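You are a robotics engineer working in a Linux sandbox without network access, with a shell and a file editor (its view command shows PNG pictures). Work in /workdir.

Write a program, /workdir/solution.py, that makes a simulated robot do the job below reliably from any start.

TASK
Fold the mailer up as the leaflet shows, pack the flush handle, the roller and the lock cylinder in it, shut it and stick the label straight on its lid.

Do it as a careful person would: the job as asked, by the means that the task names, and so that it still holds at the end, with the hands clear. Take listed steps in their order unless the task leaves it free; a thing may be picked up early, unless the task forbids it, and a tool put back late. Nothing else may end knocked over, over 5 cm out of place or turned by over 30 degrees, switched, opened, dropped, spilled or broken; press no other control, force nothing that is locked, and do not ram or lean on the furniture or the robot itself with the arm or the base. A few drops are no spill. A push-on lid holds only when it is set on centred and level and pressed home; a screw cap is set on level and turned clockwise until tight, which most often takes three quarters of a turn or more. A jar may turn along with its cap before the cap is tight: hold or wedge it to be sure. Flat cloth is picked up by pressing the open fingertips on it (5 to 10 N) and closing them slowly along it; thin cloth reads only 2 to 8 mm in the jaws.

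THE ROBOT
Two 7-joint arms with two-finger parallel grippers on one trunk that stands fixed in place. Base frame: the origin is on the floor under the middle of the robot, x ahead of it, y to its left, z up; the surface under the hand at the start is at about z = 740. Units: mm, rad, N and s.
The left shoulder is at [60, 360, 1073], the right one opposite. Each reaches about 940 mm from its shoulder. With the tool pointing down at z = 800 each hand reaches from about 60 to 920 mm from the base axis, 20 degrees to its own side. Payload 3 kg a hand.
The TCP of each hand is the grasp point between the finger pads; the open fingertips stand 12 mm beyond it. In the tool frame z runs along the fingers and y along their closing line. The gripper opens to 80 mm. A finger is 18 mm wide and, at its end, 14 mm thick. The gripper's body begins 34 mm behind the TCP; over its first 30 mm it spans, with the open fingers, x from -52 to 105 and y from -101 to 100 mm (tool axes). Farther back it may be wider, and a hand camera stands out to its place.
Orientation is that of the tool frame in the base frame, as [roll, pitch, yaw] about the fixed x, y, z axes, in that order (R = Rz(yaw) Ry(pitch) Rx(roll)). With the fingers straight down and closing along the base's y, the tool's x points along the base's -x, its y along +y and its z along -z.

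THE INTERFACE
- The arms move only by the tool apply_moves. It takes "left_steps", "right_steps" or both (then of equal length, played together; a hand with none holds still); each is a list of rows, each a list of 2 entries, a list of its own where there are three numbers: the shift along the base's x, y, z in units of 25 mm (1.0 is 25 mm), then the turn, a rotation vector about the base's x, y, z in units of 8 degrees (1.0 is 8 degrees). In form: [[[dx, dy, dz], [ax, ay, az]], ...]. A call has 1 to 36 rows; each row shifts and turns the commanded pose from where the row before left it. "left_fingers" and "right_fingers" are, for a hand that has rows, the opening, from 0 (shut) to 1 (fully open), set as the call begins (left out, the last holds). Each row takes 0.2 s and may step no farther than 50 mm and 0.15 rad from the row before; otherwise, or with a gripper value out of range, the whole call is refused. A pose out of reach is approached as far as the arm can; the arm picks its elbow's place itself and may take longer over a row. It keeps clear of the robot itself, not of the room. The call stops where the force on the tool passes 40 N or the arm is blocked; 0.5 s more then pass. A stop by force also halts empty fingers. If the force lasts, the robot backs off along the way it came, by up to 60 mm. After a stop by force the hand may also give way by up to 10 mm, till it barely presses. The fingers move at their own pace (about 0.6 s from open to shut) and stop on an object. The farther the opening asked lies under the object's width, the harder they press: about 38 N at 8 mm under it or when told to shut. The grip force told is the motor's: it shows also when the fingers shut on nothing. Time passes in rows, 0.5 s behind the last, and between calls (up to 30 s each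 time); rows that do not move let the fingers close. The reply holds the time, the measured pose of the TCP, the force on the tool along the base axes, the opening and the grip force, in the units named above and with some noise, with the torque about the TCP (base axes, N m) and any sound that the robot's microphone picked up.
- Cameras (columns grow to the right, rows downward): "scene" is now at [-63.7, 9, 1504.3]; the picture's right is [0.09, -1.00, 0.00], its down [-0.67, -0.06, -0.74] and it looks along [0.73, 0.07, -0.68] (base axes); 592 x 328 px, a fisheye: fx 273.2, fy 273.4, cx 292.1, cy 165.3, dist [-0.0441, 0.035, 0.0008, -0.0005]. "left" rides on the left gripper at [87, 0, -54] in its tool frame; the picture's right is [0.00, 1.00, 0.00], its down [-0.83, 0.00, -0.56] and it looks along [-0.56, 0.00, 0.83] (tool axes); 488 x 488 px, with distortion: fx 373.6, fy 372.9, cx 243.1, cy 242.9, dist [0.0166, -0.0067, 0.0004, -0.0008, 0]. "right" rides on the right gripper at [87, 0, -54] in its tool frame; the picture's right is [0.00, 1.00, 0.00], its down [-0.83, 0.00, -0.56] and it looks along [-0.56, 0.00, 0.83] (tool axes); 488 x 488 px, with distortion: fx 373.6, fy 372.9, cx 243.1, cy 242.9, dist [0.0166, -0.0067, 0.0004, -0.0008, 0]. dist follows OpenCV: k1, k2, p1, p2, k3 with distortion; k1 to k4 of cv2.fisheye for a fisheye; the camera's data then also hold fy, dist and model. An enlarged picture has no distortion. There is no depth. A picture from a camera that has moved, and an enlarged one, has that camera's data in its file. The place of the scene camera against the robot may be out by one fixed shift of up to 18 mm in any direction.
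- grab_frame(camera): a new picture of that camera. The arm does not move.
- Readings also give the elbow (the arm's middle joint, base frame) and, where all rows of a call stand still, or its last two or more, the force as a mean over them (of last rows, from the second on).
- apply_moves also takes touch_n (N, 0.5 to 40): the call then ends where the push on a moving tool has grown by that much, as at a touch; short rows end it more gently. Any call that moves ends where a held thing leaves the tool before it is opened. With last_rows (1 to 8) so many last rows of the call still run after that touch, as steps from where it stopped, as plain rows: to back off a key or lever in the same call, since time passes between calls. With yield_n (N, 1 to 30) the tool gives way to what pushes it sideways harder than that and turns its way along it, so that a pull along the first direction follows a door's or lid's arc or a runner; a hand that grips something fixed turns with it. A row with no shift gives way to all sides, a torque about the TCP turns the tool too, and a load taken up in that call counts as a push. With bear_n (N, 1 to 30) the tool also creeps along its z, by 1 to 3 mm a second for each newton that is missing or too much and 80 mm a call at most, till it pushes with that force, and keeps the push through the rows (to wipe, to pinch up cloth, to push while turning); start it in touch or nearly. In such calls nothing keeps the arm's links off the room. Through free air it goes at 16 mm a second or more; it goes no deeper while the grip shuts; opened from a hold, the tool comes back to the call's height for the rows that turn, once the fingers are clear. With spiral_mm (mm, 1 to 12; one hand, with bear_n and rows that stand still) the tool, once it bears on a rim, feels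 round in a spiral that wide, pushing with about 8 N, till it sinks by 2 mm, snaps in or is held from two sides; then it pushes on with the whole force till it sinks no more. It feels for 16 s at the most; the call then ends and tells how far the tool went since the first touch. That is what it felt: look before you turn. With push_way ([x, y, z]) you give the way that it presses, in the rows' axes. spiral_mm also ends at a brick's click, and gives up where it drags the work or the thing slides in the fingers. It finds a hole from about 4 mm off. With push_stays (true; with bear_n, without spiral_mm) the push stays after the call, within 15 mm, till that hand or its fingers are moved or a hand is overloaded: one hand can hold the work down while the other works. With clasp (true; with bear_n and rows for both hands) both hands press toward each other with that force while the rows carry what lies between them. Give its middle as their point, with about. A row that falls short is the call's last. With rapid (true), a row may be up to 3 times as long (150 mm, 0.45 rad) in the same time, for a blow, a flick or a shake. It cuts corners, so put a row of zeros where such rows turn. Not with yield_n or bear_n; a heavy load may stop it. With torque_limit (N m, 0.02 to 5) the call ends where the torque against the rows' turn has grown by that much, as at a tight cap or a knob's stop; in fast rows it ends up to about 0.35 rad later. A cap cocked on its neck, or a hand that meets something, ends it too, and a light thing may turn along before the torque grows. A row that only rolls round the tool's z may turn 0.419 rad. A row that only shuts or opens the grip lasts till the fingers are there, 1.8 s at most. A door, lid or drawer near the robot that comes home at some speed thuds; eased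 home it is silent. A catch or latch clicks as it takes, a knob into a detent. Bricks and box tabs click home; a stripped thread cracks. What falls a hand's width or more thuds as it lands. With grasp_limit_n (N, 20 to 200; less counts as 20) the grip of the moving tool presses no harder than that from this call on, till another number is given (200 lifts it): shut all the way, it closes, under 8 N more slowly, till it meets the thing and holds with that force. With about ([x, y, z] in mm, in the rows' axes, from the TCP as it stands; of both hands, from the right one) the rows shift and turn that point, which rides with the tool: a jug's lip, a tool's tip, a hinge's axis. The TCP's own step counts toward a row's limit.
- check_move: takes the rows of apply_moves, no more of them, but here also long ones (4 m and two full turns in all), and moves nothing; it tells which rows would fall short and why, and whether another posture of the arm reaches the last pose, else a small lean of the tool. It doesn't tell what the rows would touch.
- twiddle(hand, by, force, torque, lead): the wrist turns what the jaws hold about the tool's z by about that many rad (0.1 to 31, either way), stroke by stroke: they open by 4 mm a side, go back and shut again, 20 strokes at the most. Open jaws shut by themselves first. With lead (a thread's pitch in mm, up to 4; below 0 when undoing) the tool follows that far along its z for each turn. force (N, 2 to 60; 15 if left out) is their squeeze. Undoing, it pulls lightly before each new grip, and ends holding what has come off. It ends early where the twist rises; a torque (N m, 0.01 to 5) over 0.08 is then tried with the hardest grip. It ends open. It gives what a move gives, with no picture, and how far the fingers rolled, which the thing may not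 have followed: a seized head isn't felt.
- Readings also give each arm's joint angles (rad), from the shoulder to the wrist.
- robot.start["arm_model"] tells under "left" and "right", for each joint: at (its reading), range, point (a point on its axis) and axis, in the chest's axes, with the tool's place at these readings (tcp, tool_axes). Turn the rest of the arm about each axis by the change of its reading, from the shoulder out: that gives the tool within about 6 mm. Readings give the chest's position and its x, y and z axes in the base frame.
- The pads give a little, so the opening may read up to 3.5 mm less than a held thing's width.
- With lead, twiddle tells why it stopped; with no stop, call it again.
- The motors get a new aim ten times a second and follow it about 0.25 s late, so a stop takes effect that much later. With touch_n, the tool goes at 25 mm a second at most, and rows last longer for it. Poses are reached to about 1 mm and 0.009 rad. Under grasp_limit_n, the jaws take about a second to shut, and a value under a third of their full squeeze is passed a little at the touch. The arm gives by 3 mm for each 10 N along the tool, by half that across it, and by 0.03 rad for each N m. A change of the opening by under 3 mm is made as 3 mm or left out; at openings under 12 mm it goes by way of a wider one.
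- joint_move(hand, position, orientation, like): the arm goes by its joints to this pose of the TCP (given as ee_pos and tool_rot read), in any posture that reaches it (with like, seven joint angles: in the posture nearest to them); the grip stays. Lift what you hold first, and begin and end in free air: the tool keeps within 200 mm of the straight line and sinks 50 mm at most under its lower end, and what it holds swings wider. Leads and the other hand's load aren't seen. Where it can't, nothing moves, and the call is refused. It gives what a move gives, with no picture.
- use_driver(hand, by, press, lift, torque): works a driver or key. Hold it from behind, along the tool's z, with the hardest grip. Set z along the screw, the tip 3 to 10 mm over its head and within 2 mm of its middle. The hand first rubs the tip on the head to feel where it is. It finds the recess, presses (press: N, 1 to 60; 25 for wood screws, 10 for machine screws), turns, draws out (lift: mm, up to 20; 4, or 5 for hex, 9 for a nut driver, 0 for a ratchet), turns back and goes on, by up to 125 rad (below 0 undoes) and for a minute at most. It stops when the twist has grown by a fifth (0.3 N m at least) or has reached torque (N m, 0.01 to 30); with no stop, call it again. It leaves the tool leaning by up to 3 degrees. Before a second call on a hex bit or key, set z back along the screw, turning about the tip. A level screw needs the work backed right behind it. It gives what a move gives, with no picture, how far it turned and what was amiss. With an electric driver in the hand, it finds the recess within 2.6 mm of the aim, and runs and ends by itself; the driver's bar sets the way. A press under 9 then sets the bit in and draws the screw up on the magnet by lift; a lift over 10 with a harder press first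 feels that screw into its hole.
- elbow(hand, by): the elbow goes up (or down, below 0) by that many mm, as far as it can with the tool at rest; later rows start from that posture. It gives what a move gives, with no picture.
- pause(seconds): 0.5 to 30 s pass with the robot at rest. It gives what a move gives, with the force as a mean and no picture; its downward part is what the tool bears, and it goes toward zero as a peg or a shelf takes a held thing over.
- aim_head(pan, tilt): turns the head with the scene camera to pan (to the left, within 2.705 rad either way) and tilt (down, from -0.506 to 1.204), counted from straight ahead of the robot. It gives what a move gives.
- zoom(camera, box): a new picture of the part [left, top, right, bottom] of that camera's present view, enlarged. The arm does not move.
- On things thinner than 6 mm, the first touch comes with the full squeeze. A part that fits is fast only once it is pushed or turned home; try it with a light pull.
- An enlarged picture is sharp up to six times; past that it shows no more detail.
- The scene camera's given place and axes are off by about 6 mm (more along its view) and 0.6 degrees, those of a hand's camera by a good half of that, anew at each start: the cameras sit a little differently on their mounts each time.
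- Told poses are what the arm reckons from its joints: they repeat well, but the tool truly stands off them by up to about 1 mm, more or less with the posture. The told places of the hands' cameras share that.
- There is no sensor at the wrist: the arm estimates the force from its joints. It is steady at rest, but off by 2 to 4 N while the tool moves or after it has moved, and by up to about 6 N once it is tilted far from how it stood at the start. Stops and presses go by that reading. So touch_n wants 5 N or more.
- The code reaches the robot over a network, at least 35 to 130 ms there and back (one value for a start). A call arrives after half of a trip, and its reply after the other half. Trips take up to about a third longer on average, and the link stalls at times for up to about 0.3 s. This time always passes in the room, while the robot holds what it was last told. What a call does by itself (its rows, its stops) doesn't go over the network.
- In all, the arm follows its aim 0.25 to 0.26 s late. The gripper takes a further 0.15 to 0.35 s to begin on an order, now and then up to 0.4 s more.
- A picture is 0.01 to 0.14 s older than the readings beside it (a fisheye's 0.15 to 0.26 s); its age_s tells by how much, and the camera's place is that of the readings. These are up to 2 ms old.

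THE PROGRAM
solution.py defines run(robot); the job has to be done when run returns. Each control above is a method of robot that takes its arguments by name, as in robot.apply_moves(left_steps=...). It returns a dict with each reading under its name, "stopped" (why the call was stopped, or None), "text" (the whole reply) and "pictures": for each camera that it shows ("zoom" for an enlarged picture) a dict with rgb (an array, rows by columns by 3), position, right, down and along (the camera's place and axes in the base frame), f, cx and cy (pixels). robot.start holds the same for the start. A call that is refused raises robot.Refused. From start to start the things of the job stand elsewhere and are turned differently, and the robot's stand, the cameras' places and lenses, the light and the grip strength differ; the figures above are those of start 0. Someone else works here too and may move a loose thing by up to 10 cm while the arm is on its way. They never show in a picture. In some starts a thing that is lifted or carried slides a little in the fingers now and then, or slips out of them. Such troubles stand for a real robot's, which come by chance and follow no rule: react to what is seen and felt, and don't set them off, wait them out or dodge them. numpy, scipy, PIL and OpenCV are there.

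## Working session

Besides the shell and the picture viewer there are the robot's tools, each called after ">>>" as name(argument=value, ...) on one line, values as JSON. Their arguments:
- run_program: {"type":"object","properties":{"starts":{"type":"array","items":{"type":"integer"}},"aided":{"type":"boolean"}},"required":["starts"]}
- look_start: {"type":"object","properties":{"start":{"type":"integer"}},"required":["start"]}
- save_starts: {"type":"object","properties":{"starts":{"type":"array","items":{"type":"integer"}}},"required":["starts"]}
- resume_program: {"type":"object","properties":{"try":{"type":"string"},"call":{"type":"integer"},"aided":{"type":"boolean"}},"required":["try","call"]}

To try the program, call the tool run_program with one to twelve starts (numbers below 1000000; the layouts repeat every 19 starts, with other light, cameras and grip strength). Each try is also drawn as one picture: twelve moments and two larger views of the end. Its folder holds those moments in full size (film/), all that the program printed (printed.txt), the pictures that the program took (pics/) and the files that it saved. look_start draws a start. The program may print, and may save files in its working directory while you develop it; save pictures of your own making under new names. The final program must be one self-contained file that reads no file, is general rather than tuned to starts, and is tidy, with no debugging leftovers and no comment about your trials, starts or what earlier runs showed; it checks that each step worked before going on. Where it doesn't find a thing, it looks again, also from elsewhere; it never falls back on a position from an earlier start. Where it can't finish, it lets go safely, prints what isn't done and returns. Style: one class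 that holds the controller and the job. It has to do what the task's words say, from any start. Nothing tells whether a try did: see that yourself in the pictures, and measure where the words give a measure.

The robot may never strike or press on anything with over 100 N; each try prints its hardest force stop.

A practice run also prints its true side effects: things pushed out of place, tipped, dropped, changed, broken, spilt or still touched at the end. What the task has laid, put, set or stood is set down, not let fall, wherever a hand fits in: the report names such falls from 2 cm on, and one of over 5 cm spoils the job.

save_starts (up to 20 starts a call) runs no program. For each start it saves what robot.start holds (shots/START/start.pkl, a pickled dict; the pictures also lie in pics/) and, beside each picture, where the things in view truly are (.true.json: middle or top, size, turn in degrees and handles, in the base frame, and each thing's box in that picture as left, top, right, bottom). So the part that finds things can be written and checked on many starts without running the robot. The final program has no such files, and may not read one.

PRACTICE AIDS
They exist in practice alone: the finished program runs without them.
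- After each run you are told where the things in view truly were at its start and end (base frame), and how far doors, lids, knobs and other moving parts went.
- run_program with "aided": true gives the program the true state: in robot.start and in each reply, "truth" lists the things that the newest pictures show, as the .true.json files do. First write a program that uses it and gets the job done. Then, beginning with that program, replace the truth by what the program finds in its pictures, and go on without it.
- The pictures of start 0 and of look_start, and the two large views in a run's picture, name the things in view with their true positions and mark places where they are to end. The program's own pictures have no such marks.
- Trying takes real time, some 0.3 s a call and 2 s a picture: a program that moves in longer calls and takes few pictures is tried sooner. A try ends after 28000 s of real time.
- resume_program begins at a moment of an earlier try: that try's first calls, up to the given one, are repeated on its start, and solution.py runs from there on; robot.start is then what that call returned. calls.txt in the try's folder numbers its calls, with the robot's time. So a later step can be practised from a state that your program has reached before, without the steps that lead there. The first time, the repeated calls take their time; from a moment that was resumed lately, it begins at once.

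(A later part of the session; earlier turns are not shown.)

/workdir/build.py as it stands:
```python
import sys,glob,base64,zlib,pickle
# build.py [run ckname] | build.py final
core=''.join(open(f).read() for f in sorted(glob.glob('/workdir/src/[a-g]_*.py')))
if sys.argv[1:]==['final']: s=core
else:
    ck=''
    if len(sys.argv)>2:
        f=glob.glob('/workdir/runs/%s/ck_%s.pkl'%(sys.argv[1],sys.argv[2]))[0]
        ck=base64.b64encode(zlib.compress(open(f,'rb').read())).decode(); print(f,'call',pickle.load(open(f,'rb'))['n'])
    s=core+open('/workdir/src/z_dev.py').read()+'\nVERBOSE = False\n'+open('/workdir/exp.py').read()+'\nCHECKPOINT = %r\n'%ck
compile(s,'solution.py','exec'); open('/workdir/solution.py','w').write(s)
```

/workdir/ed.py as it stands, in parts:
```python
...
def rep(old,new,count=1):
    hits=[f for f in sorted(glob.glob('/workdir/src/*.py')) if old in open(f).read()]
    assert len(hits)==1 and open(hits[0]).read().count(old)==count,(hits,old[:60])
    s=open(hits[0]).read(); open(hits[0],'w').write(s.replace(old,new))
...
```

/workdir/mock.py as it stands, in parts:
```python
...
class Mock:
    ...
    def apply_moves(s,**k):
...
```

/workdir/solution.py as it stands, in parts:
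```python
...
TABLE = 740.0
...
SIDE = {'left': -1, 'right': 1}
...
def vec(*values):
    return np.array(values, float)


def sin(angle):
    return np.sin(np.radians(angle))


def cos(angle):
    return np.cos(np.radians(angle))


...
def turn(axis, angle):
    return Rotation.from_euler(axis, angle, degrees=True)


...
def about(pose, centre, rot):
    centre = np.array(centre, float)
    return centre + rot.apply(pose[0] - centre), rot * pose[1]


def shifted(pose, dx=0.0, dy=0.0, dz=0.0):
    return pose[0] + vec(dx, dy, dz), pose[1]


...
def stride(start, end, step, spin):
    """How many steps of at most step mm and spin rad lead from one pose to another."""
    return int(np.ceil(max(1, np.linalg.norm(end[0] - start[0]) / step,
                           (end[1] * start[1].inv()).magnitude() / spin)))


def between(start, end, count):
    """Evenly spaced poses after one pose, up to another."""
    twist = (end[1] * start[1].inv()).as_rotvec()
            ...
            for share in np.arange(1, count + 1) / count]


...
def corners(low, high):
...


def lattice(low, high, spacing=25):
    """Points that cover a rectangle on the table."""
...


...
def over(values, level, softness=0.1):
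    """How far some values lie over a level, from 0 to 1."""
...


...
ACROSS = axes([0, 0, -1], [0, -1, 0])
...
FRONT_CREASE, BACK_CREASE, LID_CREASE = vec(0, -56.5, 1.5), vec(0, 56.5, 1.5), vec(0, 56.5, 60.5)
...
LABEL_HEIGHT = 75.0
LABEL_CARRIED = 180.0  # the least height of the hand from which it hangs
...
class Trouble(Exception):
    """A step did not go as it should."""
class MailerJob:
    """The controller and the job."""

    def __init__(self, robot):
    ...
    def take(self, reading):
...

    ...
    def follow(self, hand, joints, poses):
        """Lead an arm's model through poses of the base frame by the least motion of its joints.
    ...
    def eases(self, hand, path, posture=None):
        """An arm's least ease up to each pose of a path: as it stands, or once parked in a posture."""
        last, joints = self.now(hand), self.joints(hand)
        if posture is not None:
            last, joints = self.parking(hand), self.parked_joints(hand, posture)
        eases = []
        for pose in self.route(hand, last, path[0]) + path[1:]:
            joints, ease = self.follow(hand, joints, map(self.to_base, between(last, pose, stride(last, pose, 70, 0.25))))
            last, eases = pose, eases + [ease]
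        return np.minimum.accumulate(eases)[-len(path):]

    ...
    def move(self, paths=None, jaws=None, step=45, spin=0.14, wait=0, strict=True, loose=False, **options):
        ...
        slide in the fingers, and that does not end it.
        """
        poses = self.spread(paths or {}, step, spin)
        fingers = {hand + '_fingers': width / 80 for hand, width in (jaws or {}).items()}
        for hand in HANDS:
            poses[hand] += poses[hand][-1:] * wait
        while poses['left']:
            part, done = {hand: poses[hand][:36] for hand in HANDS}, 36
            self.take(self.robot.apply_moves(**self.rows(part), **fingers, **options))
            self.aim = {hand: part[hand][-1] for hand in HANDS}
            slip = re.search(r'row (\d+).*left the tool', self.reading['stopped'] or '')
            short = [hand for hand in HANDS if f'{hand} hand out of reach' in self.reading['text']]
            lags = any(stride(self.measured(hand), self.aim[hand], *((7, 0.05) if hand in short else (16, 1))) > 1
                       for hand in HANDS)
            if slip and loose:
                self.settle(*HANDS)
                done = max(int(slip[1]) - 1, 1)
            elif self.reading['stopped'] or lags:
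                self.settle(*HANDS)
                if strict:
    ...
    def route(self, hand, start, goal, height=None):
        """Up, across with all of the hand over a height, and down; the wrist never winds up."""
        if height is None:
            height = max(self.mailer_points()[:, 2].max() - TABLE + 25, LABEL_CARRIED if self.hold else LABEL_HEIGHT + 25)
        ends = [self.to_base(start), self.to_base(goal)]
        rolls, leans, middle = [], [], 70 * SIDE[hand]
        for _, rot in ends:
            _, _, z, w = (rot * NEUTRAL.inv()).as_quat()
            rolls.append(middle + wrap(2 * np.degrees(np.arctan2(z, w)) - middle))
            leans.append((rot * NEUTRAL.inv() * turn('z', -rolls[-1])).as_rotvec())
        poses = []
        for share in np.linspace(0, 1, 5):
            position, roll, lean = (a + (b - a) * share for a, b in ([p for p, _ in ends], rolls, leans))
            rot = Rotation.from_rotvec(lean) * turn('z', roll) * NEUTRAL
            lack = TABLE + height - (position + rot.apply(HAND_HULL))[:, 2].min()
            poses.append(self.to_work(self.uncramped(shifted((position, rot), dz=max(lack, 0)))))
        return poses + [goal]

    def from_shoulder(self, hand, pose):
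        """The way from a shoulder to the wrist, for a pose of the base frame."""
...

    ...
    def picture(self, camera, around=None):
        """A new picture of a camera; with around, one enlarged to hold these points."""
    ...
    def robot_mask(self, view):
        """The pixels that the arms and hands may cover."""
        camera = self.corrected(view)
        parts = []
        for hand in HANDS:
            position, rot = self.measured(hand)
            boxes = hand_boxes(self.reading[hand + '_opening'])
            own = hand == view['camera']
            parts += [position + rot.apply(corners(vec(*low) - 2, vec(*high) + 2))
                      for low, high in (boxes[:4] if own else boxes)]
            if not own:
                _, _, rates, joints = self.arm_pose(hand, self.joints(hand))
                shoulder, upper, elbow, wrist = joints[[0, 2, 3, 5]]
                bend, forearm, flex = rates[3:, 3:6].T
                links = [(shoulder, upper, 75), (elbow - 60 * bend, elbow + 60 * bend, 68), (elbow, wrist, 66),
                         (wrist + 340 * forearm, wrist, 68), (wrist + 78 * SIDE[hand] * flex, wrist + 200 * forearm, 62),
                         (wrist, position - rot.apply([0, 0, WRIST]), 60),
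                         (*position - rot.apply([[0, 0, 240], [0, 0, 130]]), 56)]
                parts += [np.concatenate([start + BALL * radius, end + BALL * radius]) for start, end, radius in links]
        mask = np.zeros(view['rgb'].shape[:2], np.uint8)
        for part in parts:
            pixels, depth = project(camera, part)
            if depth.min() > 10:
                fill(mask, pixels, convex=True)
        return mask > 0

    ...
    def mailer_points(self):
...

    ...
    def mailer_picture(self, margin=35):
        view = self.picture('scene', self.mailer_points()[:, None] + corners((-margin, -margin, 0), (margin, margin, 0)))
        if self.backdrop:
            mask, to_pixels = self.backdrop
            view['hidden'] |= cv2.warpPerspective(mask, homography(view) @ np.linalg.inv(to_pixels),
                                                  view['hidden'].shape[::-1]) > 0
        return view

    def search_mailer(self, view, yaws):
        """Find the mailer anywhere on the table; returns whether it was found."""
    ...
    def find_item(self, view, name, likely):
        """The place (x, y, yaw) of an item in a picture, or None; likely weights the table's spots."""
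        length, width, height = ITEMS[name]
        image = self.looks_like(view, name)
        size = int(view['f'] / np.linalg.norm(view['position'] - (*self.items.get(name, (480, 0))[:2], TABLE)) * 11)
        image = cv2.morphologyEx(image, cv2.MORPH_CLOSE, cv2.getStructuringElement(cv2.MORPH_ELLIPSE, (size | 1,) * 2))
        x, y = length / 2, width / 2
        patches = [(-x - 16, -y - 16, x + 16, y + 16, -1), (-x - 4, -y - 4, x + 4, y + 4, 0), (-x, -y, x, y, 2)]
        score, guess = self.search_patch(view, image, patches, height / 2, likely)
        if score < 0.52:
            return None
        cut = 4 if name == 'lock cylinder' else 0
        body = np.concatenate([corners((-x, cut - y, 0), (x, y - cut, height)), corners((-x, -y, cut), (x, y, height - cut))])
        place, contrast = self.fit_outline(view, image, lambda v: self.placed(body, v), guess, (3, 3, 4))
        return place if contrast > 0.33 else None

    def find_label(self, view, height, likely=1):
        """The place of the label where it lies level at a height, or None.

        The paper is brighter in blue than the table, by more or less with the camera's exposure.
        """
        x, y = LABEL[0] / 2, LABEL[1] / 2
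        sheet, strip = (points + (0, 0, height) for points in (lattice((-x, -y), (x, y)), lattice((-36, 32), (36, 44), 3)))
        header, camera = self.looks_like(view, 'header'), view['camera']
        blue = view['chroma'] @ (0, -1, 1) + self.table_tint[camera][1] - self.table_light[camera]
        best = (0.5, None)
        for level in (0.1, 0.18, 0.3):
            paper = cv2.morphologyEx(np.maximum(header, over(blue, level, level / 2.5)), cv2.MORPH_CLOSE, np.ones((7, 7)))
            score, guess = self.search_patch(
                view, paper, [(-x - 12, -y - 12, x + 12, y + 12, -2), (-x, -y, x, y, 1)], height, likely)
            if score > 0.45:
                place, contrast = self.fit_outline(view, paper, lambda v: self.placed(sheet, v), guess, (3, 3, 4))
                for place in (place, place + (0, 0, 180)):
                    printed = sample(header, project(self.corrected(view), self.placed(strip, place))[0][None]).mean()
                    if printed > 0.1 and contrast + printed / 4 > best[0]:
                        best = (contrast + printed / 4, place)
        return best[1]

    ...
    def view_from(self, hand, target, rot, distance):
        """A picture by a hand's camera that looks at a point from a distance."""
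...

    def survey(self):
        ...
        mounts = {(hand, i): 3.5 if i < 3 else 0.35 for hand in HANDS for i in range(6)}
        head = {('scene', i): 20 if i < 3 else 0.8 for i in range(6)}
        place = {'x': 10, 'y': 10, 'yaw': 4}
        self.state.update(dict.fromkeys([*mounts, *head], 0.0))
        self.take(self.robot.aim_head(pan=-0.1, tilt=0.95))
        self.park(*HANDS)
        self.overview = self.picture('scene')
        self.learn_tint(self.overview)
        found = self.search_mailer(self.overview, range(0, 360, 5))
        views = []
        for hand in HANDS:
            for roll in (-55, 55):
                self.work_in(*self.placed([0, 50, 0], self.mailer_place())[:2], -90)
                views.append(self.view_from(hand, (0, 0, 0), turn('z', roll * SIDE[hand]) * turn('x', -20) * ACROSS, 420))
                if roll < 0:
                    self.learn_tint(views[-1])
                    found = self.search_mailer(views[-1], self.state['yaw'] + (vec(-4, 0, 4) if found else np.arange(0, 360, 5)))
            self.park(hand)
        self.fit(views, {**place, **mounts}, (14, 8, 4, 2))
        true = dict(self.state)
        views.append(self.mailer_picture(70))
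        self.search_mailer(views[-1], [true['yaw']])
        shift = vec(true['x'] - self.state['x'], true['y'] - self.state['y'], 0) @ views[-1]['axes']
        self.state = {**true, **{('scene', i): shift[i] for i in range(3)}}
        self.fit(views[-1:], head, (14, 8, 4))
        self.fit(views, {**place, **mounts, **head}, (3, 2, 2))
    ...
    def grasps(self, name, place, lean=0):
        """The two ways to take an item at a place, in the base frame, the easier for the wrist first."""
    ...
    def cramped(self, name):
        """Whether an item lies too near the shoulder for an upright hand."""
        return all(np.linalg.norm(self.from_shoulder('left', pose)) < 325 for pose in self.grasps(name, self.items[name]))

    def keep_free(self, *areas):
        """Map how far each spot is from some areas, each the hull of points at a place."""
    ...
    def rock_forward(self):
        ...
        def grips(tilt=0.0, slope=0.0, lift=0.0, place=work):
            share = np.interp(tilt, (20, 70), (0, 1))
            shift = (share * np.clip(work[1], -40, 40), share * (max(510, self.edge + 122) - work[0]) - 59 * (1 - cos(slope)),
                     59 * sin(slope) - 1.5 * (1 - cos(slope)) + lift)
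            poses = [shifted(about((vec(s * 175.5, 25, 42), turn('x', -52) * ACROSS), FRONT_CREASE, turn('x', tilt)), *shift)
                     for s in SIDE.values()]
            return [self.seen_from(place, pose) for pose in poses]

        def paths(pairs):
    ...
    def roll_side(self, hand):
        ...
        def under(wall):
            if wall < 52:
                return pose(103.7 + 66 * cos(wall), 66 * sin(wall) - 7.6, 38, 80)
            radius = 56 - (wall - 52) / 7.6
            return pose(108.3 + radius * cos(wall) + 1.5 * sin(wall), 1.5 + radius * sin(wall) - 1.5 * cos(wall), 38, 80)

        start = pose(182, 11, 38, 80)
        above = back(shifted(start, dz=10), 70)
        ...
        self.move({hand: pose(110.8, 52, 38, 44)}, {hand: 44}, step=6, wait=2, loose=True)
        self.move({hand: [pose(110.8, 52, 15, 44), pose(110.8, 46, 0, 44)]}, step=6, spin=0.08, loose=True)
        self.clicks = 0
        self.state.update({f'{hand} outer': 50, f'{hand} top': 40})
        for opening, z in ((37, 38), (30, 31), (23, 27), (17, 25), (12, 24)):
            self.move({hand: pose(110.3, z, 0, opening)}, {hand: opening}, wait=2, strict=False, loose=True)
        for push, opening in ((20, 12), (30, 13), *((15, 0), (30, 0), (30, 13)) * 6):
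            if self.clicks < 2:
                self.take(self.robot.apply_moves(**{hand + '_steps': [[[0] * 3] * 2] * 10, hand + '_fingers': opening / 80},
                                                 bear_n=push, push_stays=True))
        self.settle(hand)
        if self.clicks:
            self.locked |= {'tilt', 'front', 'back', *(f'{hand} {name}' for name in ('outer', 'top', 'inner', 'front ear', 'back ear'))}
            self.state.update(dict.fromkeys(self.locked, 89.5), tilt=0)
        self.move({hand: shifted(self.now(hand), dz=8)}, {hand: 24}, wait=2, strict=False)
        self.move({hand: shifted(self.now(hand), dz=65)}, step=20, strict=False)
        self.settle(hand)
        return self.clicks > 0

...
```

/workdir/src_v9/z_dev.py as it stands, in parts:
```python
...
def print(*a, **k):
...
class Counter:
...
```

```bash
cd /workdir && cat > unused.py <<'E'
import ast,re,collections
s=open('solution.py').read(); t=ast.parse(s)
names=collections.Counter(re.findall(r'[A-Za-z_]\w*',s))
for n in ast.walk(t):
    if isinstance(n,(ast.FunctionDef,ast.ClassDef)) and names[n.name]<2: print('def',n.name)
for n in t.body:
    if isinstance(n,ast.Assign):
        for x in ast.walk(n.targets[0]):
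            if isinstance(x,ast.Name) and names[x.id]<2: print('const',x.id)
    if isinstance(n,(ast.Import,ast.ImportFrom)):
        for a in n.names:
            if names[a.asname or a.name]<2: print('import',a.name)
for f in ast.walk(t):
    if isinstance(f,ast.FunctionDef):
        st={x.id for x in ast.walk(f) if isinstance(x,ast.Name) and isinstance(x.ctx,ast.Store)}|{a.arg for a in f.args.args}
        ld={x.id for x in ast.walk(f) if isinstance(x,ast.Name) and isinstance(x.ctx,ast.Load)}
        u=st-ld-{'_'}
        if u: print(f.name,u)
at=collections.defaultdict(set)
for x in ast.walk(t):
    if isinstance(x,ast.Attribute) and isinstance(x.value,ast.Name) and x.value.id=='self': at[x.attr].add(type(x.ctx).__name__)
print([k for k,v in at.items() if 'Load' not in v])
E
python3 unused.py
```

```text
def __init__
darkness {'self'}
grasps {'self'}
[]
```

```bash
cd /workdir && cp solution.py before_tidy.py && cat ed.py && python3 - <<'E'
from ed import *
rep("""            joints, ease = self.follow(hand, joints, map(self.to_base, between(last, pose, stride(last, pose, 70, 0.25))))
""","""            joints, ease = self.follow(hand, joints,
                                       map(self.to_base, between(last, pose, stride(last, pose, 70, 0.25))))
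""")
rep("""            height = max(self.mailer_points()[:, 2].max() - TABLE + 25, LABEL_CARRIED if self.hold else LABEL_HEIGHT + 25)
""","""            height = max(self.mailer_points()[:, 2].max() - TABLE + 25,
                         LABEL_CARRIED if self.hold else LABEL_HEIGHT + 25)
""")
rep("""                         (wrist + 340 * forearm, wrist, 68), (wrist + 78 * SIDE[hand] * flex, wrist + 200 * forearm, 62),
""","""                         (wrist + 340 * forearm, wrist, 68),
                         (wrist + 78 * SIDE[hand] * flex, wrist + 200 * forearm, 62),
""")
rep("""        view = self.picture('scene', self.mailer_points()[:, None] + corners((-margin, -margin, 0), (margin, margin, 0)))
""","""        view = self.picture('scene',
                            self.mailer_points()[:, None] + corners((-margin, -margin, 0), (margin, margin, 0)))
""")
rep("""        body = np.concatenate([corners((-x, cut - y, 0), (x, y - cut, height)), corners((-x, -y, cut), (x, y, height - cut))])
""","""        body = np.concatenate([corners((-x, cut - y, 0), (x, y - cut, height)),
                               corners((-x, -y, cut), (x, y, height - cut))])
""")
rep("""        sheet, strip = (points + (0, 0, height) for points in (lattice((-x, -y), (x, y)), lattice((-36, 32), (36, 44), 3)))
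""","""        sheet, strip = (points + (0, 0, height)
                        for points in (lattice((-x, -y), (x, y)), lattice((-36, 32), (36, 44), 3)))
""")
rep("""            paper = cv2.morphologyEx(np.maximum(header, over(blue, level, level / 2.5)), cv2.MORPH_CLOSE, np.ones((7, 7)))
""","""            paper = cv2.morphologyEx(np.maximum(header, over(blue, level, level / 2.5)),
                                     cv2.MORPH_CLOSE, np.ones((7, 7)))
""")
rep("""                views.append(self.view_from(hand, (0, 0, 0), turn('z', roll * SIDE[hand]) * turn('x', -20) * ACROSS, 420))
""","""                views.append(self.view_from(hand, (0, 0, 0),
                                            turn('z', roll * SIDE[hand]) * turn('x', -20) * ACROSS, 420))
""")
rep("""                    found = self.search_mailer(views[-1], self.state['yaw'] + (vec(-4, 0, 4) if found else np.arange(0, 360, 5)))
""","""                    found = self.search_mailer(
                        views[-1], self.state['yaw'] + (vec(-4, 0, 4) if found else np.arange(0, 360, 5)))
""")
rep("""        return all(np.linalg.norm(self.from_shoulder('left', pose)) < 325 for pose in self.grasps(name, self.items[name]))
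""","""        return all(np.linalg.norm(self.from_shoulder('left', pose)) < 325
                   for pose in self.grasps(name, self.items[name]))
""")
rep("""            shift = (share * np.clip(work[1], -40, 40), share * (max(510, self.edge + 122) - work[0]) - 59 * (1 - cos(slope)),
                     59 * sin(slope) - 1.5 * (1 - cos(slope)) + lift)
            poses = [shifted(about((vec(s * 175.5, 25, 42), turn('x', -52) * ACROSS), FRONT_CREASE, turn('x', tilt)), *shift)
                     for s in SIDE.values()]
""","""            shift = (share * np.clip(work[1], -40, 40),
                     share * (max(510, self.edge + 122) - work[0]) - 59 * (1 - cos(slope)),
                     59 * sin(slope) - 1.5 * (1 - cos(slope)) + lift)
            poses = [shifted(about((vec(s * 175.5, 25, 42), turn('x', -52) * ACROSS), FRONT_CREASE, turn('x', tilt)),
                             *shift) for s in SIDE.values()]
""")
rep("""            return pose(108.3 + radius * cos(wall) + 1.5 * sin(wall), 1.5 + radius * sin(wall) - 1.5 * cos(wall), 38, 80)
""","""            return pose(108.3 + radius * cos(wall) + 1.5 * sin(wall),
                        1.5 + radius * sin(wall) - 1.5 * cos(wall), 38, 80)
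""")
rep("""                self.take(self.robot.apply_moves(**{hand + '_steps': [[[0] * 3] * 2] * 10, hand + '_fingers': opening / 80},
                                                 bear_n=push, push_stays=True))
""","""                self.take(self.robot.apply_moves(
                    **{hand + '_steps': [[[0] * 3] * 2] * 10, hand + '_fingers': opening / 80},
                    bear_n=push, push_stays=True))
""")
rep("""            self.locked |= {'tilt', 'front', 'back', *(f'{hand} {name}' for name in ('outer', 'top', 'inner', 'front ear', 'back ear'))}
""","""            self.locked |= {'tilt', 'front', 'back',
                            *(f'{hand} {name}' for name in ('outer', 'top', 'inner', 'front ear', 'back ear'))}
""")
rep('''    """A step did not go as it should."""
''','''    """A step did not go as it should."""


''')
E
python3 build.py final; awk '{ if (length($0) > 120) print FILENAME": "FNR": "length($0) }' solution.py; python3 -c "
import ast
print(ast.dump(ast.parse(open('solution.py').read()))==ast.dump(ast.parse(open('before_tidy.py').read())))"; grep -n -A5 "^class Trouble" solution.py; grep -n "truth\|open(\|\.save\|imwrite" solution.py
```

```text
import glob
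def rep(old,new,count=1):
    hits=[f for f in sorted(glob.glob('/workdir/src/*.py')) if old in open(f).read()]
    assert len(hits)==1 and open(hits[0]).read().count(old)==count,(hits,old[:60])
    s=open(hits[0]).read(); open(hits[0],'w').write(s.replace(old,new))
def block(start,end,new):
    hits=[f for f in sorted(glob.glob('/workdir/src/[a-g]*.py')) if start in open(f).read()]
    assert len(hits)==1,(hits,start)
    s=open(hits[0]).read(); i=s.index(start); j=s.index(end,i+1) if end else len(s)
    open(hits[0],'w').write(s[:i]+new+s[j:])
True
306:class Trouble(Exception):
307-    """A step did not go as it should."""
308-
309-
310-class MailerJob:
311-    """The controller and the job."""
```

>>> run_program(starts=[7604,7606,7608,7610,7611,7613,7615,7600,7601,7602,7603,7605], aided=false)

```text
start 7604: the program ran to its end; ended at 1146 s after 570 calls; force stops 0; side effects: none; picture: runs/116_start7604/film.png
truly, at the start (base frame, mm): mailer middle [330.0, -131.0, 741.0], turned -94.0 degrees; flush handle middle [569.0, 74.0, 748.0], turned -69.0 degrees; mailer inside top [334.0, -132.0, 743.0], turned -94.0 degrees; roller middle [312.0, 189.0, 748.0], turned 89.0 degrees; lock cylinder middle [478.0, 169.0, 747.0], turned -104.0 degrees; label middle [499.0, -428.0, 815.0], turned -59.0 degrees; label feeder middle [532.0, -409.0, 777.0], turned -59.0 degrees; mailer right lid wing middle [492.0, -262.0, 741.0], turned to 0.0 degrees (shut 90.0, open 0.0); mailer right back ear middle [405.0, -267.0, 741.0], turned to 0.0 degrees (shut 90.0, open 0.0); mailer right inner wall middle [315.0, -334.0, 741.0], turned to 0.0 degrees (shut 90.0, open 0.0); mailer right wall top middle [318.0, -302.0, 741.0], turned to 0.0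 degrees (shut 90.0, open 0.0); mailer tuck flap middle [581.0, -149.0, 741.0], turned to -0.0 degrees (shut 90.0, open 0.0); mailer lid middle [500.0, -144.0, 741.0], turned to -0.0 degrees (shut 90.0, open 0.0); mailer right outer wall middle [320.0, -269.0, 741.0], turned to 0.0 degrees (shut 90.0, open 0.0); mailer back wall middle [416.0, -138.0, 741.0], turned to -0.0 degrees (shut 90.0, open 0.0); mailer left lid wing middle [509.0, -25.0, 741.0], turned to 0.0 degrees (shut 90.0, open 0.0)
truly, at the end (base frame, mm): mailer middle [455.0, -15.0, 741.0], turned -97.0 degrees; label middle [453.0, -34.0, 800.0], turned -98.0 degrees; label feeder middle [532.0, -409.0, 777.0], turned -59.0 degrees; folded blue work t-shirt middle [458.0, 480.0, 769.0], turned -89.0 degrees; folded blue work t-shirt middle [453.0, 482.0, 749.0], turned -91.0 degrees; mailer right wall top middle [441.0, -119.0, 801.0], turned to 84.9 degrees (shut 90.0, open 0.0); mailer left wall top middle [468.0, 89.0, 801.0], turned to 88.3 degrees (shut 90.0, open 0.0); mailer right outer wall middle [441.0, -123.0, 771.0], turned to 89.5 degrees (shut 90.0, open 0.0); mailer right inner wall middle [441.0, -115.0, 772.0], turned to 94.3 degrees (shut 90.0, open 0.0); mailer right lid wing middle [443.0, -111.0, 776.0], turned to 89.5 degrees (shut 90.0, open 0.0); mailer left outer wall middle [469.0, 93.0, 771.0], turned to 89.5 degrees (shut 90.0, open 0.0); mailer right front ear middle [409.0, -115.0, 770.0], turned to 89.5 degrees (shut 90.0, open 0.0); mailer left front ear middle [437.0, 93.0, 770.0], turned to 89.5 degrees (shut 90.0, open 0.0); mailer left inner wall middle [468.0, 86.0, 772.0], turned to 91.0 degrees (shut 90.0, open 0.0); mailer left lid wing middle [468.0,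 81.0, 777.0], turned to 89.8 degrees (shut 90.0, open 0.0); louvre slat middle [461.0, -745.0, 764.0], turned -90.0 degrees
truly, parts that move: mailer right lid wing turns from 90 (shut) to 0 (open) degrees: 0 at the start, 0 to 150.5 on the way, 89.5 at the end; mailer right back ear turns from 90 (shut) to 0 (open) degrees: 0 at the start, 0 to 146.8 on the way, 89.5 at the end; mailer right inner wall turns from 90 (shut) to 0 (open) degrees: 0 at the start, 0 to 154.4 on the way, 94.3 at the end; mailer right wall top turns from 90 (shut) to 0 (open) degrees: 0 at the start, 0 to 87.3 on the way, 84.9 at the end; mailer tuck flap turns from 90 (shut) to 0 (open) degrees: -0 at the start, -0.3 to 113.7 on the way, 88.1 at the end; mailer lid turns from 90 (shut) to 0 (open) degrees: -0 at the start, -89.1 to 91.5 on the way, 91.5 at the end; mailer right outer wall turns from 90 (shut) to 0 (open) degrees: 0 at the start, -8.9 to 90.4 on the way, 89.5 at the end; mailer back wall turns from 90 (shut) to 0 (open) degrees: -0 at the start, -0.1 to 91.3 on the way, 90.9 at the end

start 7606: the program ran to its end; ended at 1146 s after 561 calls; force stops 0; side effects: none; picture: runs/116_start7606/film.png
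truly, at the start (base frame, mm): mailer middle [402.0, -124.0, 741.0], turned -78.0 degrees; flush handle middle [367.0, 139.0, 748.0], turned -1.0 degrees; mailer inside top [406.0, -124.0, 743.0], turned -78.0 degrees; roller middle [604.0, 124.0, 748.0], turned 54.0 degrees; lock cylinder middle [515.0, 182.0, 747.0], turned -84.0 degrees; label middle [478.0, -473.0, 815.0], turned -118.0 degrees; mailer right back ear middle [511.0, -234.0, 741.0], turned to 0.0 degrees (shut 90.0, open 0.0); mailer right wall top middle [437.0, -292.0, 741.0], turned to 0.0 degrees (shut 90.0, open 0.0); mailer right outer wall middle [430.0, -260.0, 741.0], turned to 0.0 degrees (shut 90.0, open 0.0); mailer right inner wall middle [444.0, -323.0, 741.0], turned to 0.0 degrees (shut 90.0, open 0.0); mailer right lid wing middle [594.0, -205.0, 741.0], turned to 0.0 degrees (shut 90.0, open 0.0); mailer right front ear middle [346.0, -269.0, 741.0], turned to -0.0 degrees (shut 90.0, open 0.0); mailer back wall middle [486.0, -107.0, 741.0], turned to -0.0 degrees (shut 90.0, open 0.0); label feeder middle [512.0, -491.0, 777.0], turned -118.0 degrees; mailer lid middle [568.0, -89.0, 741.0], turned to -0.0 degrees (shut 90.0, open 0.0); mailer left lid wing middle [545.0, 27.0, 741.0], turned to 0.0 degrees (shut 90.0, open 0.0)
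truly, at the end (base frame, mm): mailer middle [412.0, -3.0, 741.0], turned -97.0 degrees; label middle [410.0, -20.0, 800.0], turned -97.0 degrees; label feeder middle [512.0, -491.0, 777.0], turned -118.0 degrees; folded blue work t-shirt middle [508.0, 480.0, 769.0], turned -89.0 degrees; folded blue work t-shirt middle [503.0, 482.0, 749.0], turned -91.0 degrees; mailer left wall top middle [425.0, 102.0, 801.0], turned to 88.2 degrees (shut 90.0, open 0.0); mailer right wall top middle [399.0, -107.0, 801.0], turned to 86.0 degrees (shut 90.0, open 0.0); mailer left outer wall middle [425.0, 105.0, 771.0], turned to 89.5 degrees (shut 90.0, open 0.0); mailer right outer wall middle [399.0, -111.0, 771.0], turned to 89.5 degrees (shut 90.0, open 0.0); mailer left inner wall middle [424.0, 98.0, 772.0], turned to 91.1 degrees (shut 90.0, open 0.0); mailer left front ear middle [393.0, 105.0, 770.0], turned to 89.5 degrees (shut 90.0, open 0.0); mailer left lid wing middle [424.0, 93.0, 777.0], turned to 90.8 degrees (shut 90.0, open 0.0); mailer right inner wall middle [400.0, -103.0, 772.0], turned to 93.3 degrees (shut 90.0, open 0.0); mailer right lid wing middle [401.0, -99.0, 776.0], turned to 89.7 degrees (shut 90.0, open 0.0); mailer right front ear middle [368.0, -103.0, 770.0], turned to 89.5 degrees (shut 90.0, open 0.0); louvre slat middle [481.0, -745.0, 764.0], turned -90.0 degrees
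truly, parts that move: mailer right back ear turns from 90 (shut) to 0 (open) degrees: 0 at the start, 0 to 146 on the way, 89.5 at the end; mailer right wall top turns from 90 (shut) to 0 (open) degrees: 0 at the start, 0 to 88.3 on the way, 86 at the end; mailer right outer wall turns from 90 (shut) to 0 (open) degrees: 0 at the start, -9.2 to 90.5 on the way, 89.5 at the end; mailer right inner wall turns from 90 (shut) to 0 (open) degrees: 0 at the start, 0 to 154.3 on the way, 93.3 at the end; mailer right lid wing turns from 90 (shut) to 0 (open) degrees: 0 at the start, 0 to 151 on the way, 89.7 at the end; mailer right front ear turns from 90 (shut) to 0 (open) degrees: -0 at the start, -10.8 to 137.7 on the way, 89.5 at the end; mailer back wall turns from 90 (shut) to 0 (open) degrees: -0 at the start, -0.1 to 91.3 on the way, 90.9 at the end; mailer lid turns from 90 (shut) to 0 (open) degrees: -0 at the start, -89.3 to 91.5 on the way, 91.5 at the end

start 7608: the program ran to its end; ended at 1180 s after 579 calls; force stops 2, the hardest at 40 N; side effects: none; picture: runs/116_start7608/film.png
truly, at the start (base frame, mm): mailer middle [393.0, -132.0, 741.0], turned -101.0 degrees; flush handle middle [630.0, 128.0, 748.0], turned -118.0 degrees; mailer inside top [397.0, -133.0, 743.0], turned -101.0 degrees; roller middle [360.0, 135.0, 748.0], turned 61.0 degrees; lock cylinder middle [544.0, 58.0, 747.0], turned -77.0 degrees; label middle [609.0, -498.0, 815.0], turned -80.0 degrees; mailer left wall top middle [427.0, 35.0, 741.0], turned to 0.0 degrees (shut 90.0, open 0.0); mailer left inner wall middle [434.0, 67.0, 741.0], turned to 0.0 degrees (shut 90.0, open 0.0); mailer left outer wall middle [421.0, 3.0, 741.0],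 turned to 0.0 degrees (shut 90.0, open 0.0); mailer left front ear middle [336.0, 12.0, 741.0], turned to -0.0 degrees (shut 90.0, open 0.0); mailer right lid wing middle [538.0, -282.0, 741.0], turned to 0.0 degrees (shut 90.0, open 0.0); mailer right back ear middle [451.0, -276.0, 741.0], turned to 0.0 degrees (shut 90.0, open 0.0); mailer left back ear middle [502.0, -22.0, 741.0], turned to 0.0 degrees (shut 90.0, open 0.0); mailer lid middle [560.0, -166.0, 741.0], turned to -0.0 degrees (shut 90.0, open 0.0); mailer back wall middle [478.0, -149.0, 741.0], turned to -0.0 degrees (shut 90.0, open 0.0); mailer tuck flap middle [640.0, -182.0, 741.0], turned to -0.0 degrees (shut 90.0, open 0.0)
truly, at the end (base frame, mm): mailer middle [458.0, -28.0, 741.0], turned -97.0 degrees; label middle [457.0, -49.0, 800.0], turned -97.0 degrees; folded blue work t-shirt middle [508.0, 480.0, 769.0], turned -89.0 degrees; folded blue work t-shirt middle [503.0, 482.0, 749.0], turned -91.0 degrees; label feeder middle [646.0, -491.0, 777.0], turned -80.0 degrees; mailer right wall top middle [446.0, -132.0, 801.0], turned to 84.9 degrees (shut 90.0, open 0.0); mailer right outer wall middle [445.0, -135.0, 771.0], turned to 89.5 degrees (shut 90.0, open 0.0); mailer right inner wall middle [446.0, -128.0, 772.0], turned to 94.4 degrees (shut 90.0, open 0.0); mailer right lid wing middle [447.0, -124.0, 776.0], turned to 90.0 degrees (shut 90.0, open 0.0); mailer left wall top middle [470.0, 77.0, 801.0], turned to 87.5 degrees (shut 90.0, open 0.0); mailer right front ear middle [414.0, -128.0, 770.0], turned to 89.5 degrees (shut 90.0, open 0.0); mailer left outer wall middle [470.0, 80.0, 771.0], turned to 89.5 degrees (shut 90.0, open 0.0); mailer left front ear middle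 [438.0, 80.0, 770.0], turned to 89.5 degrees (shut 90.0, open 0.0); louvre slat middle [481.0, -745.0, 764.0], turned -90.0 degrees; louvre slat middle [451.0, -745.0, 764.0], turned -90.0 degrees; louvre slat middle [511.0, -745.0, 764.0], turned -90.0 degrees
truly, parts that move: mailer left wall top turns from 90 (shut) to 0 (open) degrees: 0 at the start, 0 to 89.7 on the way, 87.5 at the end; mailer left inner wall turns from 90 (shut) to 0 (open) degrees: 0 at the start, 0 to 154.3 on the way, 91.8 at the end; mailer left outer wall turns from 90 (shut) to 0 (open) degrees: 0 at the start, -0.9 to 90.5 on the way, 89.5 at the end; mailer left front ear turns from 90 (shut) to 0 (open) degrees: -0 at the start, -96.6 to 137.5 on the way, 89.5 at the end; mailer right lid wing turns from 90 (shut) to 0 (open) degrees: 0 at the start, 0 to 151.6 on the way, 90 at the end; mailer right back ear turns from 90 (shut) to 0 (open) degrees: 0 at the start, 0 to 147.9 on the way, 89.5 at the end; mailer left back ear turns from 90 (shut) to 0 (open) degrees: 0 at the start, 0 to 145.4 on the way, 89.5 at the end; mailer lid turns from 90 (shut) to 0 (open) degrees: -0 at the start, -90.1 to 91.5 on the way, 91.5 at the end
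Trouble in creasing the right inner wall: not folded far enough: right inner

start 7610: the program ran to its end; ended at 1069 s after 541 calls; force stops 0; side effects: none; picture: runs/116_start7610/film.png
truly, at the start (base frame, mm): mailer middle [531.0, -124.0, 741.0], turned -86.0 degrees; flush handle middle [750.0, 133.0, 748.0], turned 94.0 degrees; mailer inside top [535.0, -124.0, 743.0], turned -86.0 degrees; roller middle [375.0, 151.0, 748.0], turned 123.0 degrees; lock cylinder middle [467.0, 181.0, 747.0], turned -46.0 degrees; label middle [656.0, -441.0, 815.0], turned -95.0 degrees; mailer right outer wall middle [541.0, -262.0, 741.0], turned to -0.0 degrees (shut 90.0, open 0.0); mailer right wall top middle [543.0, -295.0, 741.0], turned to 0.0 degrees (shut 90.0, open 0.0); mailer right inner wall middle [545.0, -327.0, 741.0], turned to 0.0 degrees (shut 90.0, open 0.0); mailer right front ear middle [456.0, -259.0, 741.0], turned to -0.0 degrees (shut 90.0, open 0.0); mailer right back ear middle [625.0, -248.0, 741.0], turned to 0.0 degrees (shut 90.0, open 0.0); mailer front wall middle [446.0, -130.0, 741.0], turned to 0.0 degrees (shut 90.0, open 0.0); mailer back wall middle [617.0, -118.0, 741.0], turned to -0.0 degrees (shut 90.0, open 0.0); mailer left inner wall middle [518.0, 79.0, 741.0], turned to 0.0 degrees (shut 90.0, open 0.0); mailer right lid wing middle [710.0, -231.0, 741.0], turned to 0.0 degrees (shut 90.0, open 0.0); mailer left wall top middle [520.0, 46.0, 741.0], turned to 0.0 degrees (shut 90.0, open 0.0)
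truly, at the end (base frame, mm): mailer middle [460.0, -30.0, 741.0], turned -98.0 degrees; label middle [459.0, -55.0, 800.0], turned -99.0 degrees; folded blue work t-shirt middle [558.0, 480.0, 769.0], turned -89.0 degrees; folded blue work t-shirt middle [553.0, 482.0, 749.0], turned -91.0 degrees; label feeder middle [694.0, -445.0, 777.0], turned -95.0 degrees; mailer right wall top middle [445.0, -134.0, 801.0], turned to 84.9 degrees (shut 90.0, open 0.0); mailer right outer wall middle [444.0, -137.0, 771.0], turned to 89.5 degrees (shut 90.0, open 0.0); mailer right inner wall middle [445.0, -130.0, 772.0], turned to 94.4 degrees (shut 90.0, open 0.0); mailer right lid wing middle [447.0, -126.0, 776.0], turned to 89.0 degrees (shut 90.0, open 0.0); mailer left wall top middle [475.0, 75.0, 801.0], turned to 87.4 degrees (shut 90.0, open 0.0); mailer right front ear middle [413.0, -129.0, 770.0], turned to 89.5 degrees (shut 90.0, open 0.0); louvre slat middle [471.0, -745.0, 764.0], turned -90.0 degrees; louvre slat middle [501.0, -745.0, 764.0], turned -90.0 degrees; louvre slat middle [441.0, -745.0, 764.0], turned -90.0 degrees; mailer left outer wall middle [475.0, 78.0, 771.0], turned to 89.5 degrees (shut 90.0, open 0.0); louvre slat middle [531.0, -745.0, 764.0], turned -90.0 degrees
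truly, parts that move: mailer right outer wall turns from 90 (shut) to 0 (open) degrees: -0 at the start, -5.2 to 90.4 on the way, 89.5 at the end; mailer right wall top turns from 90 (shut) to 0 (open) degrees: 0 at the start, 0 to 87.3 on the way, 84.9 at the end; mailer right inner wall turns from 90 (shut) to 0 (open) degrees: 0 at the start, 0 to 154.3 on the way, 94.4 at the end; mailer right front ear turns from 90 (shut) to 0 (open) degrees: -0 at the start, -8 to 137.6 on the way, 89.5 at the end; mailer right back ear turns from 90 (shut) to 0 (open) degrees: 0 at the start, 0 to 146.7 on the way, 89.5 at the end; mailer front wall turns from 90 (shut) to 0 (open) degrees: 0 at the start, 0 to 140.2 on the way, 89.5 at the end; mailer back wall turns from 90 (shut) to 0 (open) degrees: -0 at the start, -0.2 to 91.3 on the way, 90.9 at the end; mailer left inner wall turns from 90 (shut) to 0 (open) degrees: 0 at the start, 0 to 154.3 on the way, 91.8 at the end

start 7611: the program ran to its end; ended at 1220 s after 585 calls; force stops 1, the hardest at 40 N; side effects: none; picture: runs/116_start7611/film.png
truly, at the start (base frame, mm): mailer middle [307.0, -61.0, 741.0], turned -88.0 degrees; flush handle middle [575.0, 84.0, 748.0], turned -46.0 degrees; mailer inside top [311.0, -61.0, 743.0], turned -88.0 degrees; roller middle [379.0, 183.0, 748.0], turned -93.0 degrees; lock cylinder middle [470.0, 156.0, 747.0], turned -72.0 degrees; label middle [414.0, -530.0, 815.0], turned -71.0 degrees; leaflet middle [835.0, -40.0, 873.0], turned -107.0 degrees; label feeder middle [450.0, -518.0, 777.0], turned -71.0 degrees; mailer left lid wing middle [475.0, 62.0, 741.0], turned to 0.0 degrees (shut 90.0, open 0.0); mailer right lid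 wing middle [482.0, -175.0, 741.0], turned to 0.0 degrees (shut 90.0, open 0.0); mailer tuck flap middle [558.0, -54.0, 741.0], turned to -0.0 degrees (shut 90.0, open 0.0); mailer right back ear middle [395.0, -188.0, 741.0], turned to 0.0 degrees (shut 90.0, open 0.0); mailer lid middle [478.0, -56.0, 741.0], turned to -0.0 degrees (shut 90.0, open 0.0); mailer left back ear middle [388.0, 71.0, 741.0], turned to 0.0 degrees (shut 90.0, open 0.0); mailer right inner wall middle [313.0, -264.0, 741.0], turned to 0.0 degrees (shut 90.0, open 0.0); mailer right wall top middle [312.0, -232.0, 741.0], turned to 0.0 degrees (shut 90.0, open 0.0)
truly, at the end (base frame, mm): mailer middle [435.0, -15.0, 741.0], turned -95.0 degrees; label middle [433.0, -35.0, 800.0], turned -95.0 degrees; label feeder middle [450.0, -518.0, 777.0], turned -71.0 degrees; folded blue work t-shirt middle [458.0, 480.0, 769.0], turned -89.0 degrees; folded blue work t-shirt middle [453.0, 482.0, 749.0], turned -91.0 degrees; mailer right wall top middle [425.0, -120.0, 801.0], turned to 85.7 degrees (shut 90.0, open 0.0); mailer left wall top middle [445.0, 89.0, 801.0], turned to 87.0 degrees (shut 90.0, open 0.0); mailer right outer wall middle [425.0, -123.0, 771.0], turned to 89.5 degrees (shut 90.0, open 0.0); mailer right inner wall middle [426.0, -116.0, 772.0], turned to 93.6 degrees (shut 90.0, open 0.0); mailer right lid wing middle [427.0, -112.0, 776.0], turned to 89.6 degrees (shut 90.0, open 0.0); mailer left outer wall middle [445.0, 93.0, 771.0], turned to 89.5 degrees (shut 90.0, open 0.0); mailer right front ear middle [394.0, -117.0, 770.0], turned to 89.5 degrees (shut 90.0, open 0.0); mailer left front ear middle [413.0, 92.0, 770.0], turned to 89.5 degrees (shut 90.0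, open 0.0); mailer left inner wall middle [444.0, 86.0, 772.0], turned to 92.3 degrees (shut 90.0, open 0.0); mailer left lid wing middle [445.0, 81.0, 777.0], turned to 90.2 degrees (shut 90.0, open 0.0); louvre slat middle [461.0, -745.0, 764.0], turned -90.0 degrees
truly, parts that move: mailer left lid wing turns from 90 (shut) to 0 (open) degrees: 0 at the start, -6.8 to 152.1 on the way, 90.2 at the end; mailer right lid wing turns from 90 (shut) to 0 (open) degrees: 0 at the start, 0 to 151.4 on the way, 89.6 at the end; mailer tuck flap turns from 90 (shut) to 0 (open) degrees: -0 at the start, -0.3 to 114 on the way, 88 at the end; mailer right back ear turns from 90 (shut) to 0 (open) degrees: 0 at the start, 0 to 146.8 on the way, 89.5 at the end; mailer lid turns from 90 (shut) to 0 (open) degrees: -0 at the start, -89.5 to 91.5 on the way, 91.5 at the end; mailer left back ear turns from 90 (shut) to 0 (open) degrees: 0 at the start, 0 to 144.8 on the way, 89.5 at the end; mailer right inner wall turns from 90 (shut) to 0 (open) degrees: 0 at the start, 0 to 154.3 on the way, 93.6 at the end; mailer right wall top turns from 90 (shut) to 0 (open) degrees: 0 at the start, 0 to 88.2 on the way, 85.7 at the end

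start 7613: the program ran to its end; ended at 1116 s after 540 calls; force stops 0; side effects: none; picture: runs/116_start7613/film.png
truly, at the start (base frame, mm): mailer middle [434.0, 32.0, 741.0], turned -126.0 degrees; flush handle middle [716.0, 241.0, 748.0], turned -165.0 degrees; mailer inside top [437.0, 30.0, 743.0], turned -126.0 degrees; roller middle [340.0, 270.0, 748.0], turned 30.0 degrees; lock cylinder middle [427.0, 263.0, 747.0], turned -80.0 degrees; label middle [405.0, -416.0, 815.0], turned -93.0 degrees; mailer right lid wing middle [502.0, -165.0, 741.0], turned to 0.0 degrees (shut 90.0, open 0.0); mailer right back ear middle [425.0, -123.0, 741.0], turned to 0.0 degrees (shut 90.0, open 0.0); mailer lid middle [571.0, -69.0, 741.0], turned to -0.0 degrees (shut 90.0, open 0.0); mailer tuck flap middle [637.0, -117.0, 741.0], turned to -0.0 degrees (shut 90.0, open 0.0); mailer back wall middle [504.0, -19.0, 741.0], turned to -0.0 degrees (shut 90.0, open 0.0); mailer left inner wall middle [554.0, 196.0, 741.0], turned to 0.0 degrees (shut 90.0, open 0.0); mailer left front ear middle [443.0, 187.0, 741.0], turned to -0.0 degrees (shut 90.0, open 0.0); mailer left wall top middle [535.0, 170.0, 741.0], turned to 0.0 degrees (shut 90.0, open 0.0); folded blue work t-shirt middle [508.0, 580.0, 769.0], turned -89.0 degrees; mailer right outer wall middle [352.0, -79.0, 741.0], turned to -0.0 degrees (shut 90.0, open 0.0)
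truly, at the end (base frame, mm): mailer middle [431.0, -20.0, 741.0], turned -88.0 degrees; label middle [432.0, -40.0, 800.0], turned -88.0 degrees; label feeder middle [443.0, -418.0, 777.0], turned -93.0 degrees; folded blue work t-shirt middle [508.0, 580.0, 769.0], turned -89.0 degrees; folded blue work t-shirt middle [503.0, 582.0, 749.0], turned -91.0 degrees; louvre slat middle [481.0, -645.0, 764.0], turned -90.0 degrees; louvre slat middle [451.0, -645.0, 764.0], turned -90.0 degrees; louvre slat middle [511.0, -645.0, 764.0], turned -90.0 degrees; louvre slat middle [421.0, -645.0, 764.0], turned -90.0 degrees; louvre slat middle [391.0, -645.0, 764.0], turned -90.0 degrees; white keeper strip middle [571.0, -640.0, 746.0], turned -1.0 degrees; louvre slat middle [361.0, -645.0, 764.0], turned -90.0 degrees; louvre slat middle [331.0, -645.0, 764.0], turned -90.0 degrees; mailer right wall top middle [435.0, -125.0, 801.0], turned to 85.8 degrees (shut 90.0, open 0.0); white keeper strip middle [623.0, -640.0, 746.0], turned 1.0 degrees; mailer right outer wall middle [435.0, -129.0, 771.0], turned to 89.5 degrees (shut 90.0, open 0.0)
truly, parts that move: mailer right lid wing turns from 90 (shut) to 0 (open) degrees: 0 at the start, 0 to 151.4 on the way, 89.9 at the end; mailer right back ear turns from 90 (shut) to 0 (open) degrees: 0 at the start, 0 to 145 on the way, 89.5 at the end; mailer lid turns from 90 (shut) to 0 (open) degrees: -0 at the start, -89.5 to 91.5 on the way, 91.5 at the end; mailer tuck flap turns from 90 (shut) to 0 (open) degrees: -0 at the start, -1.2 to 114.1 on the way, 88.1 at the end; mailer back wall turns from 90 (shut) to 0 (open) degrees: -0 at the start, -0.1 to 91.3 on the way, 90.9 at the end; mailer left inner wall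 turns from 90 (shut) to 0 (open) degrees: 0 at the start, 0 to 154.3 on the way, 92.1 at the end; mailer left front ear turns from 90 (shut) to 0 (open) degrees: -0 at the start, -97.2 to 137.4 on the way, 89.5 at the end; mailer left wall top turns from 90 (shut) to 0 (open) degrees: 0 at the start, 0 to 89.3 on the way, 87.2 at the end

start 7615: the program ran to its end; ended at 1077 s after 538 calls; force stops 0; side effects: none; picture: runs/116_start7615/film.png
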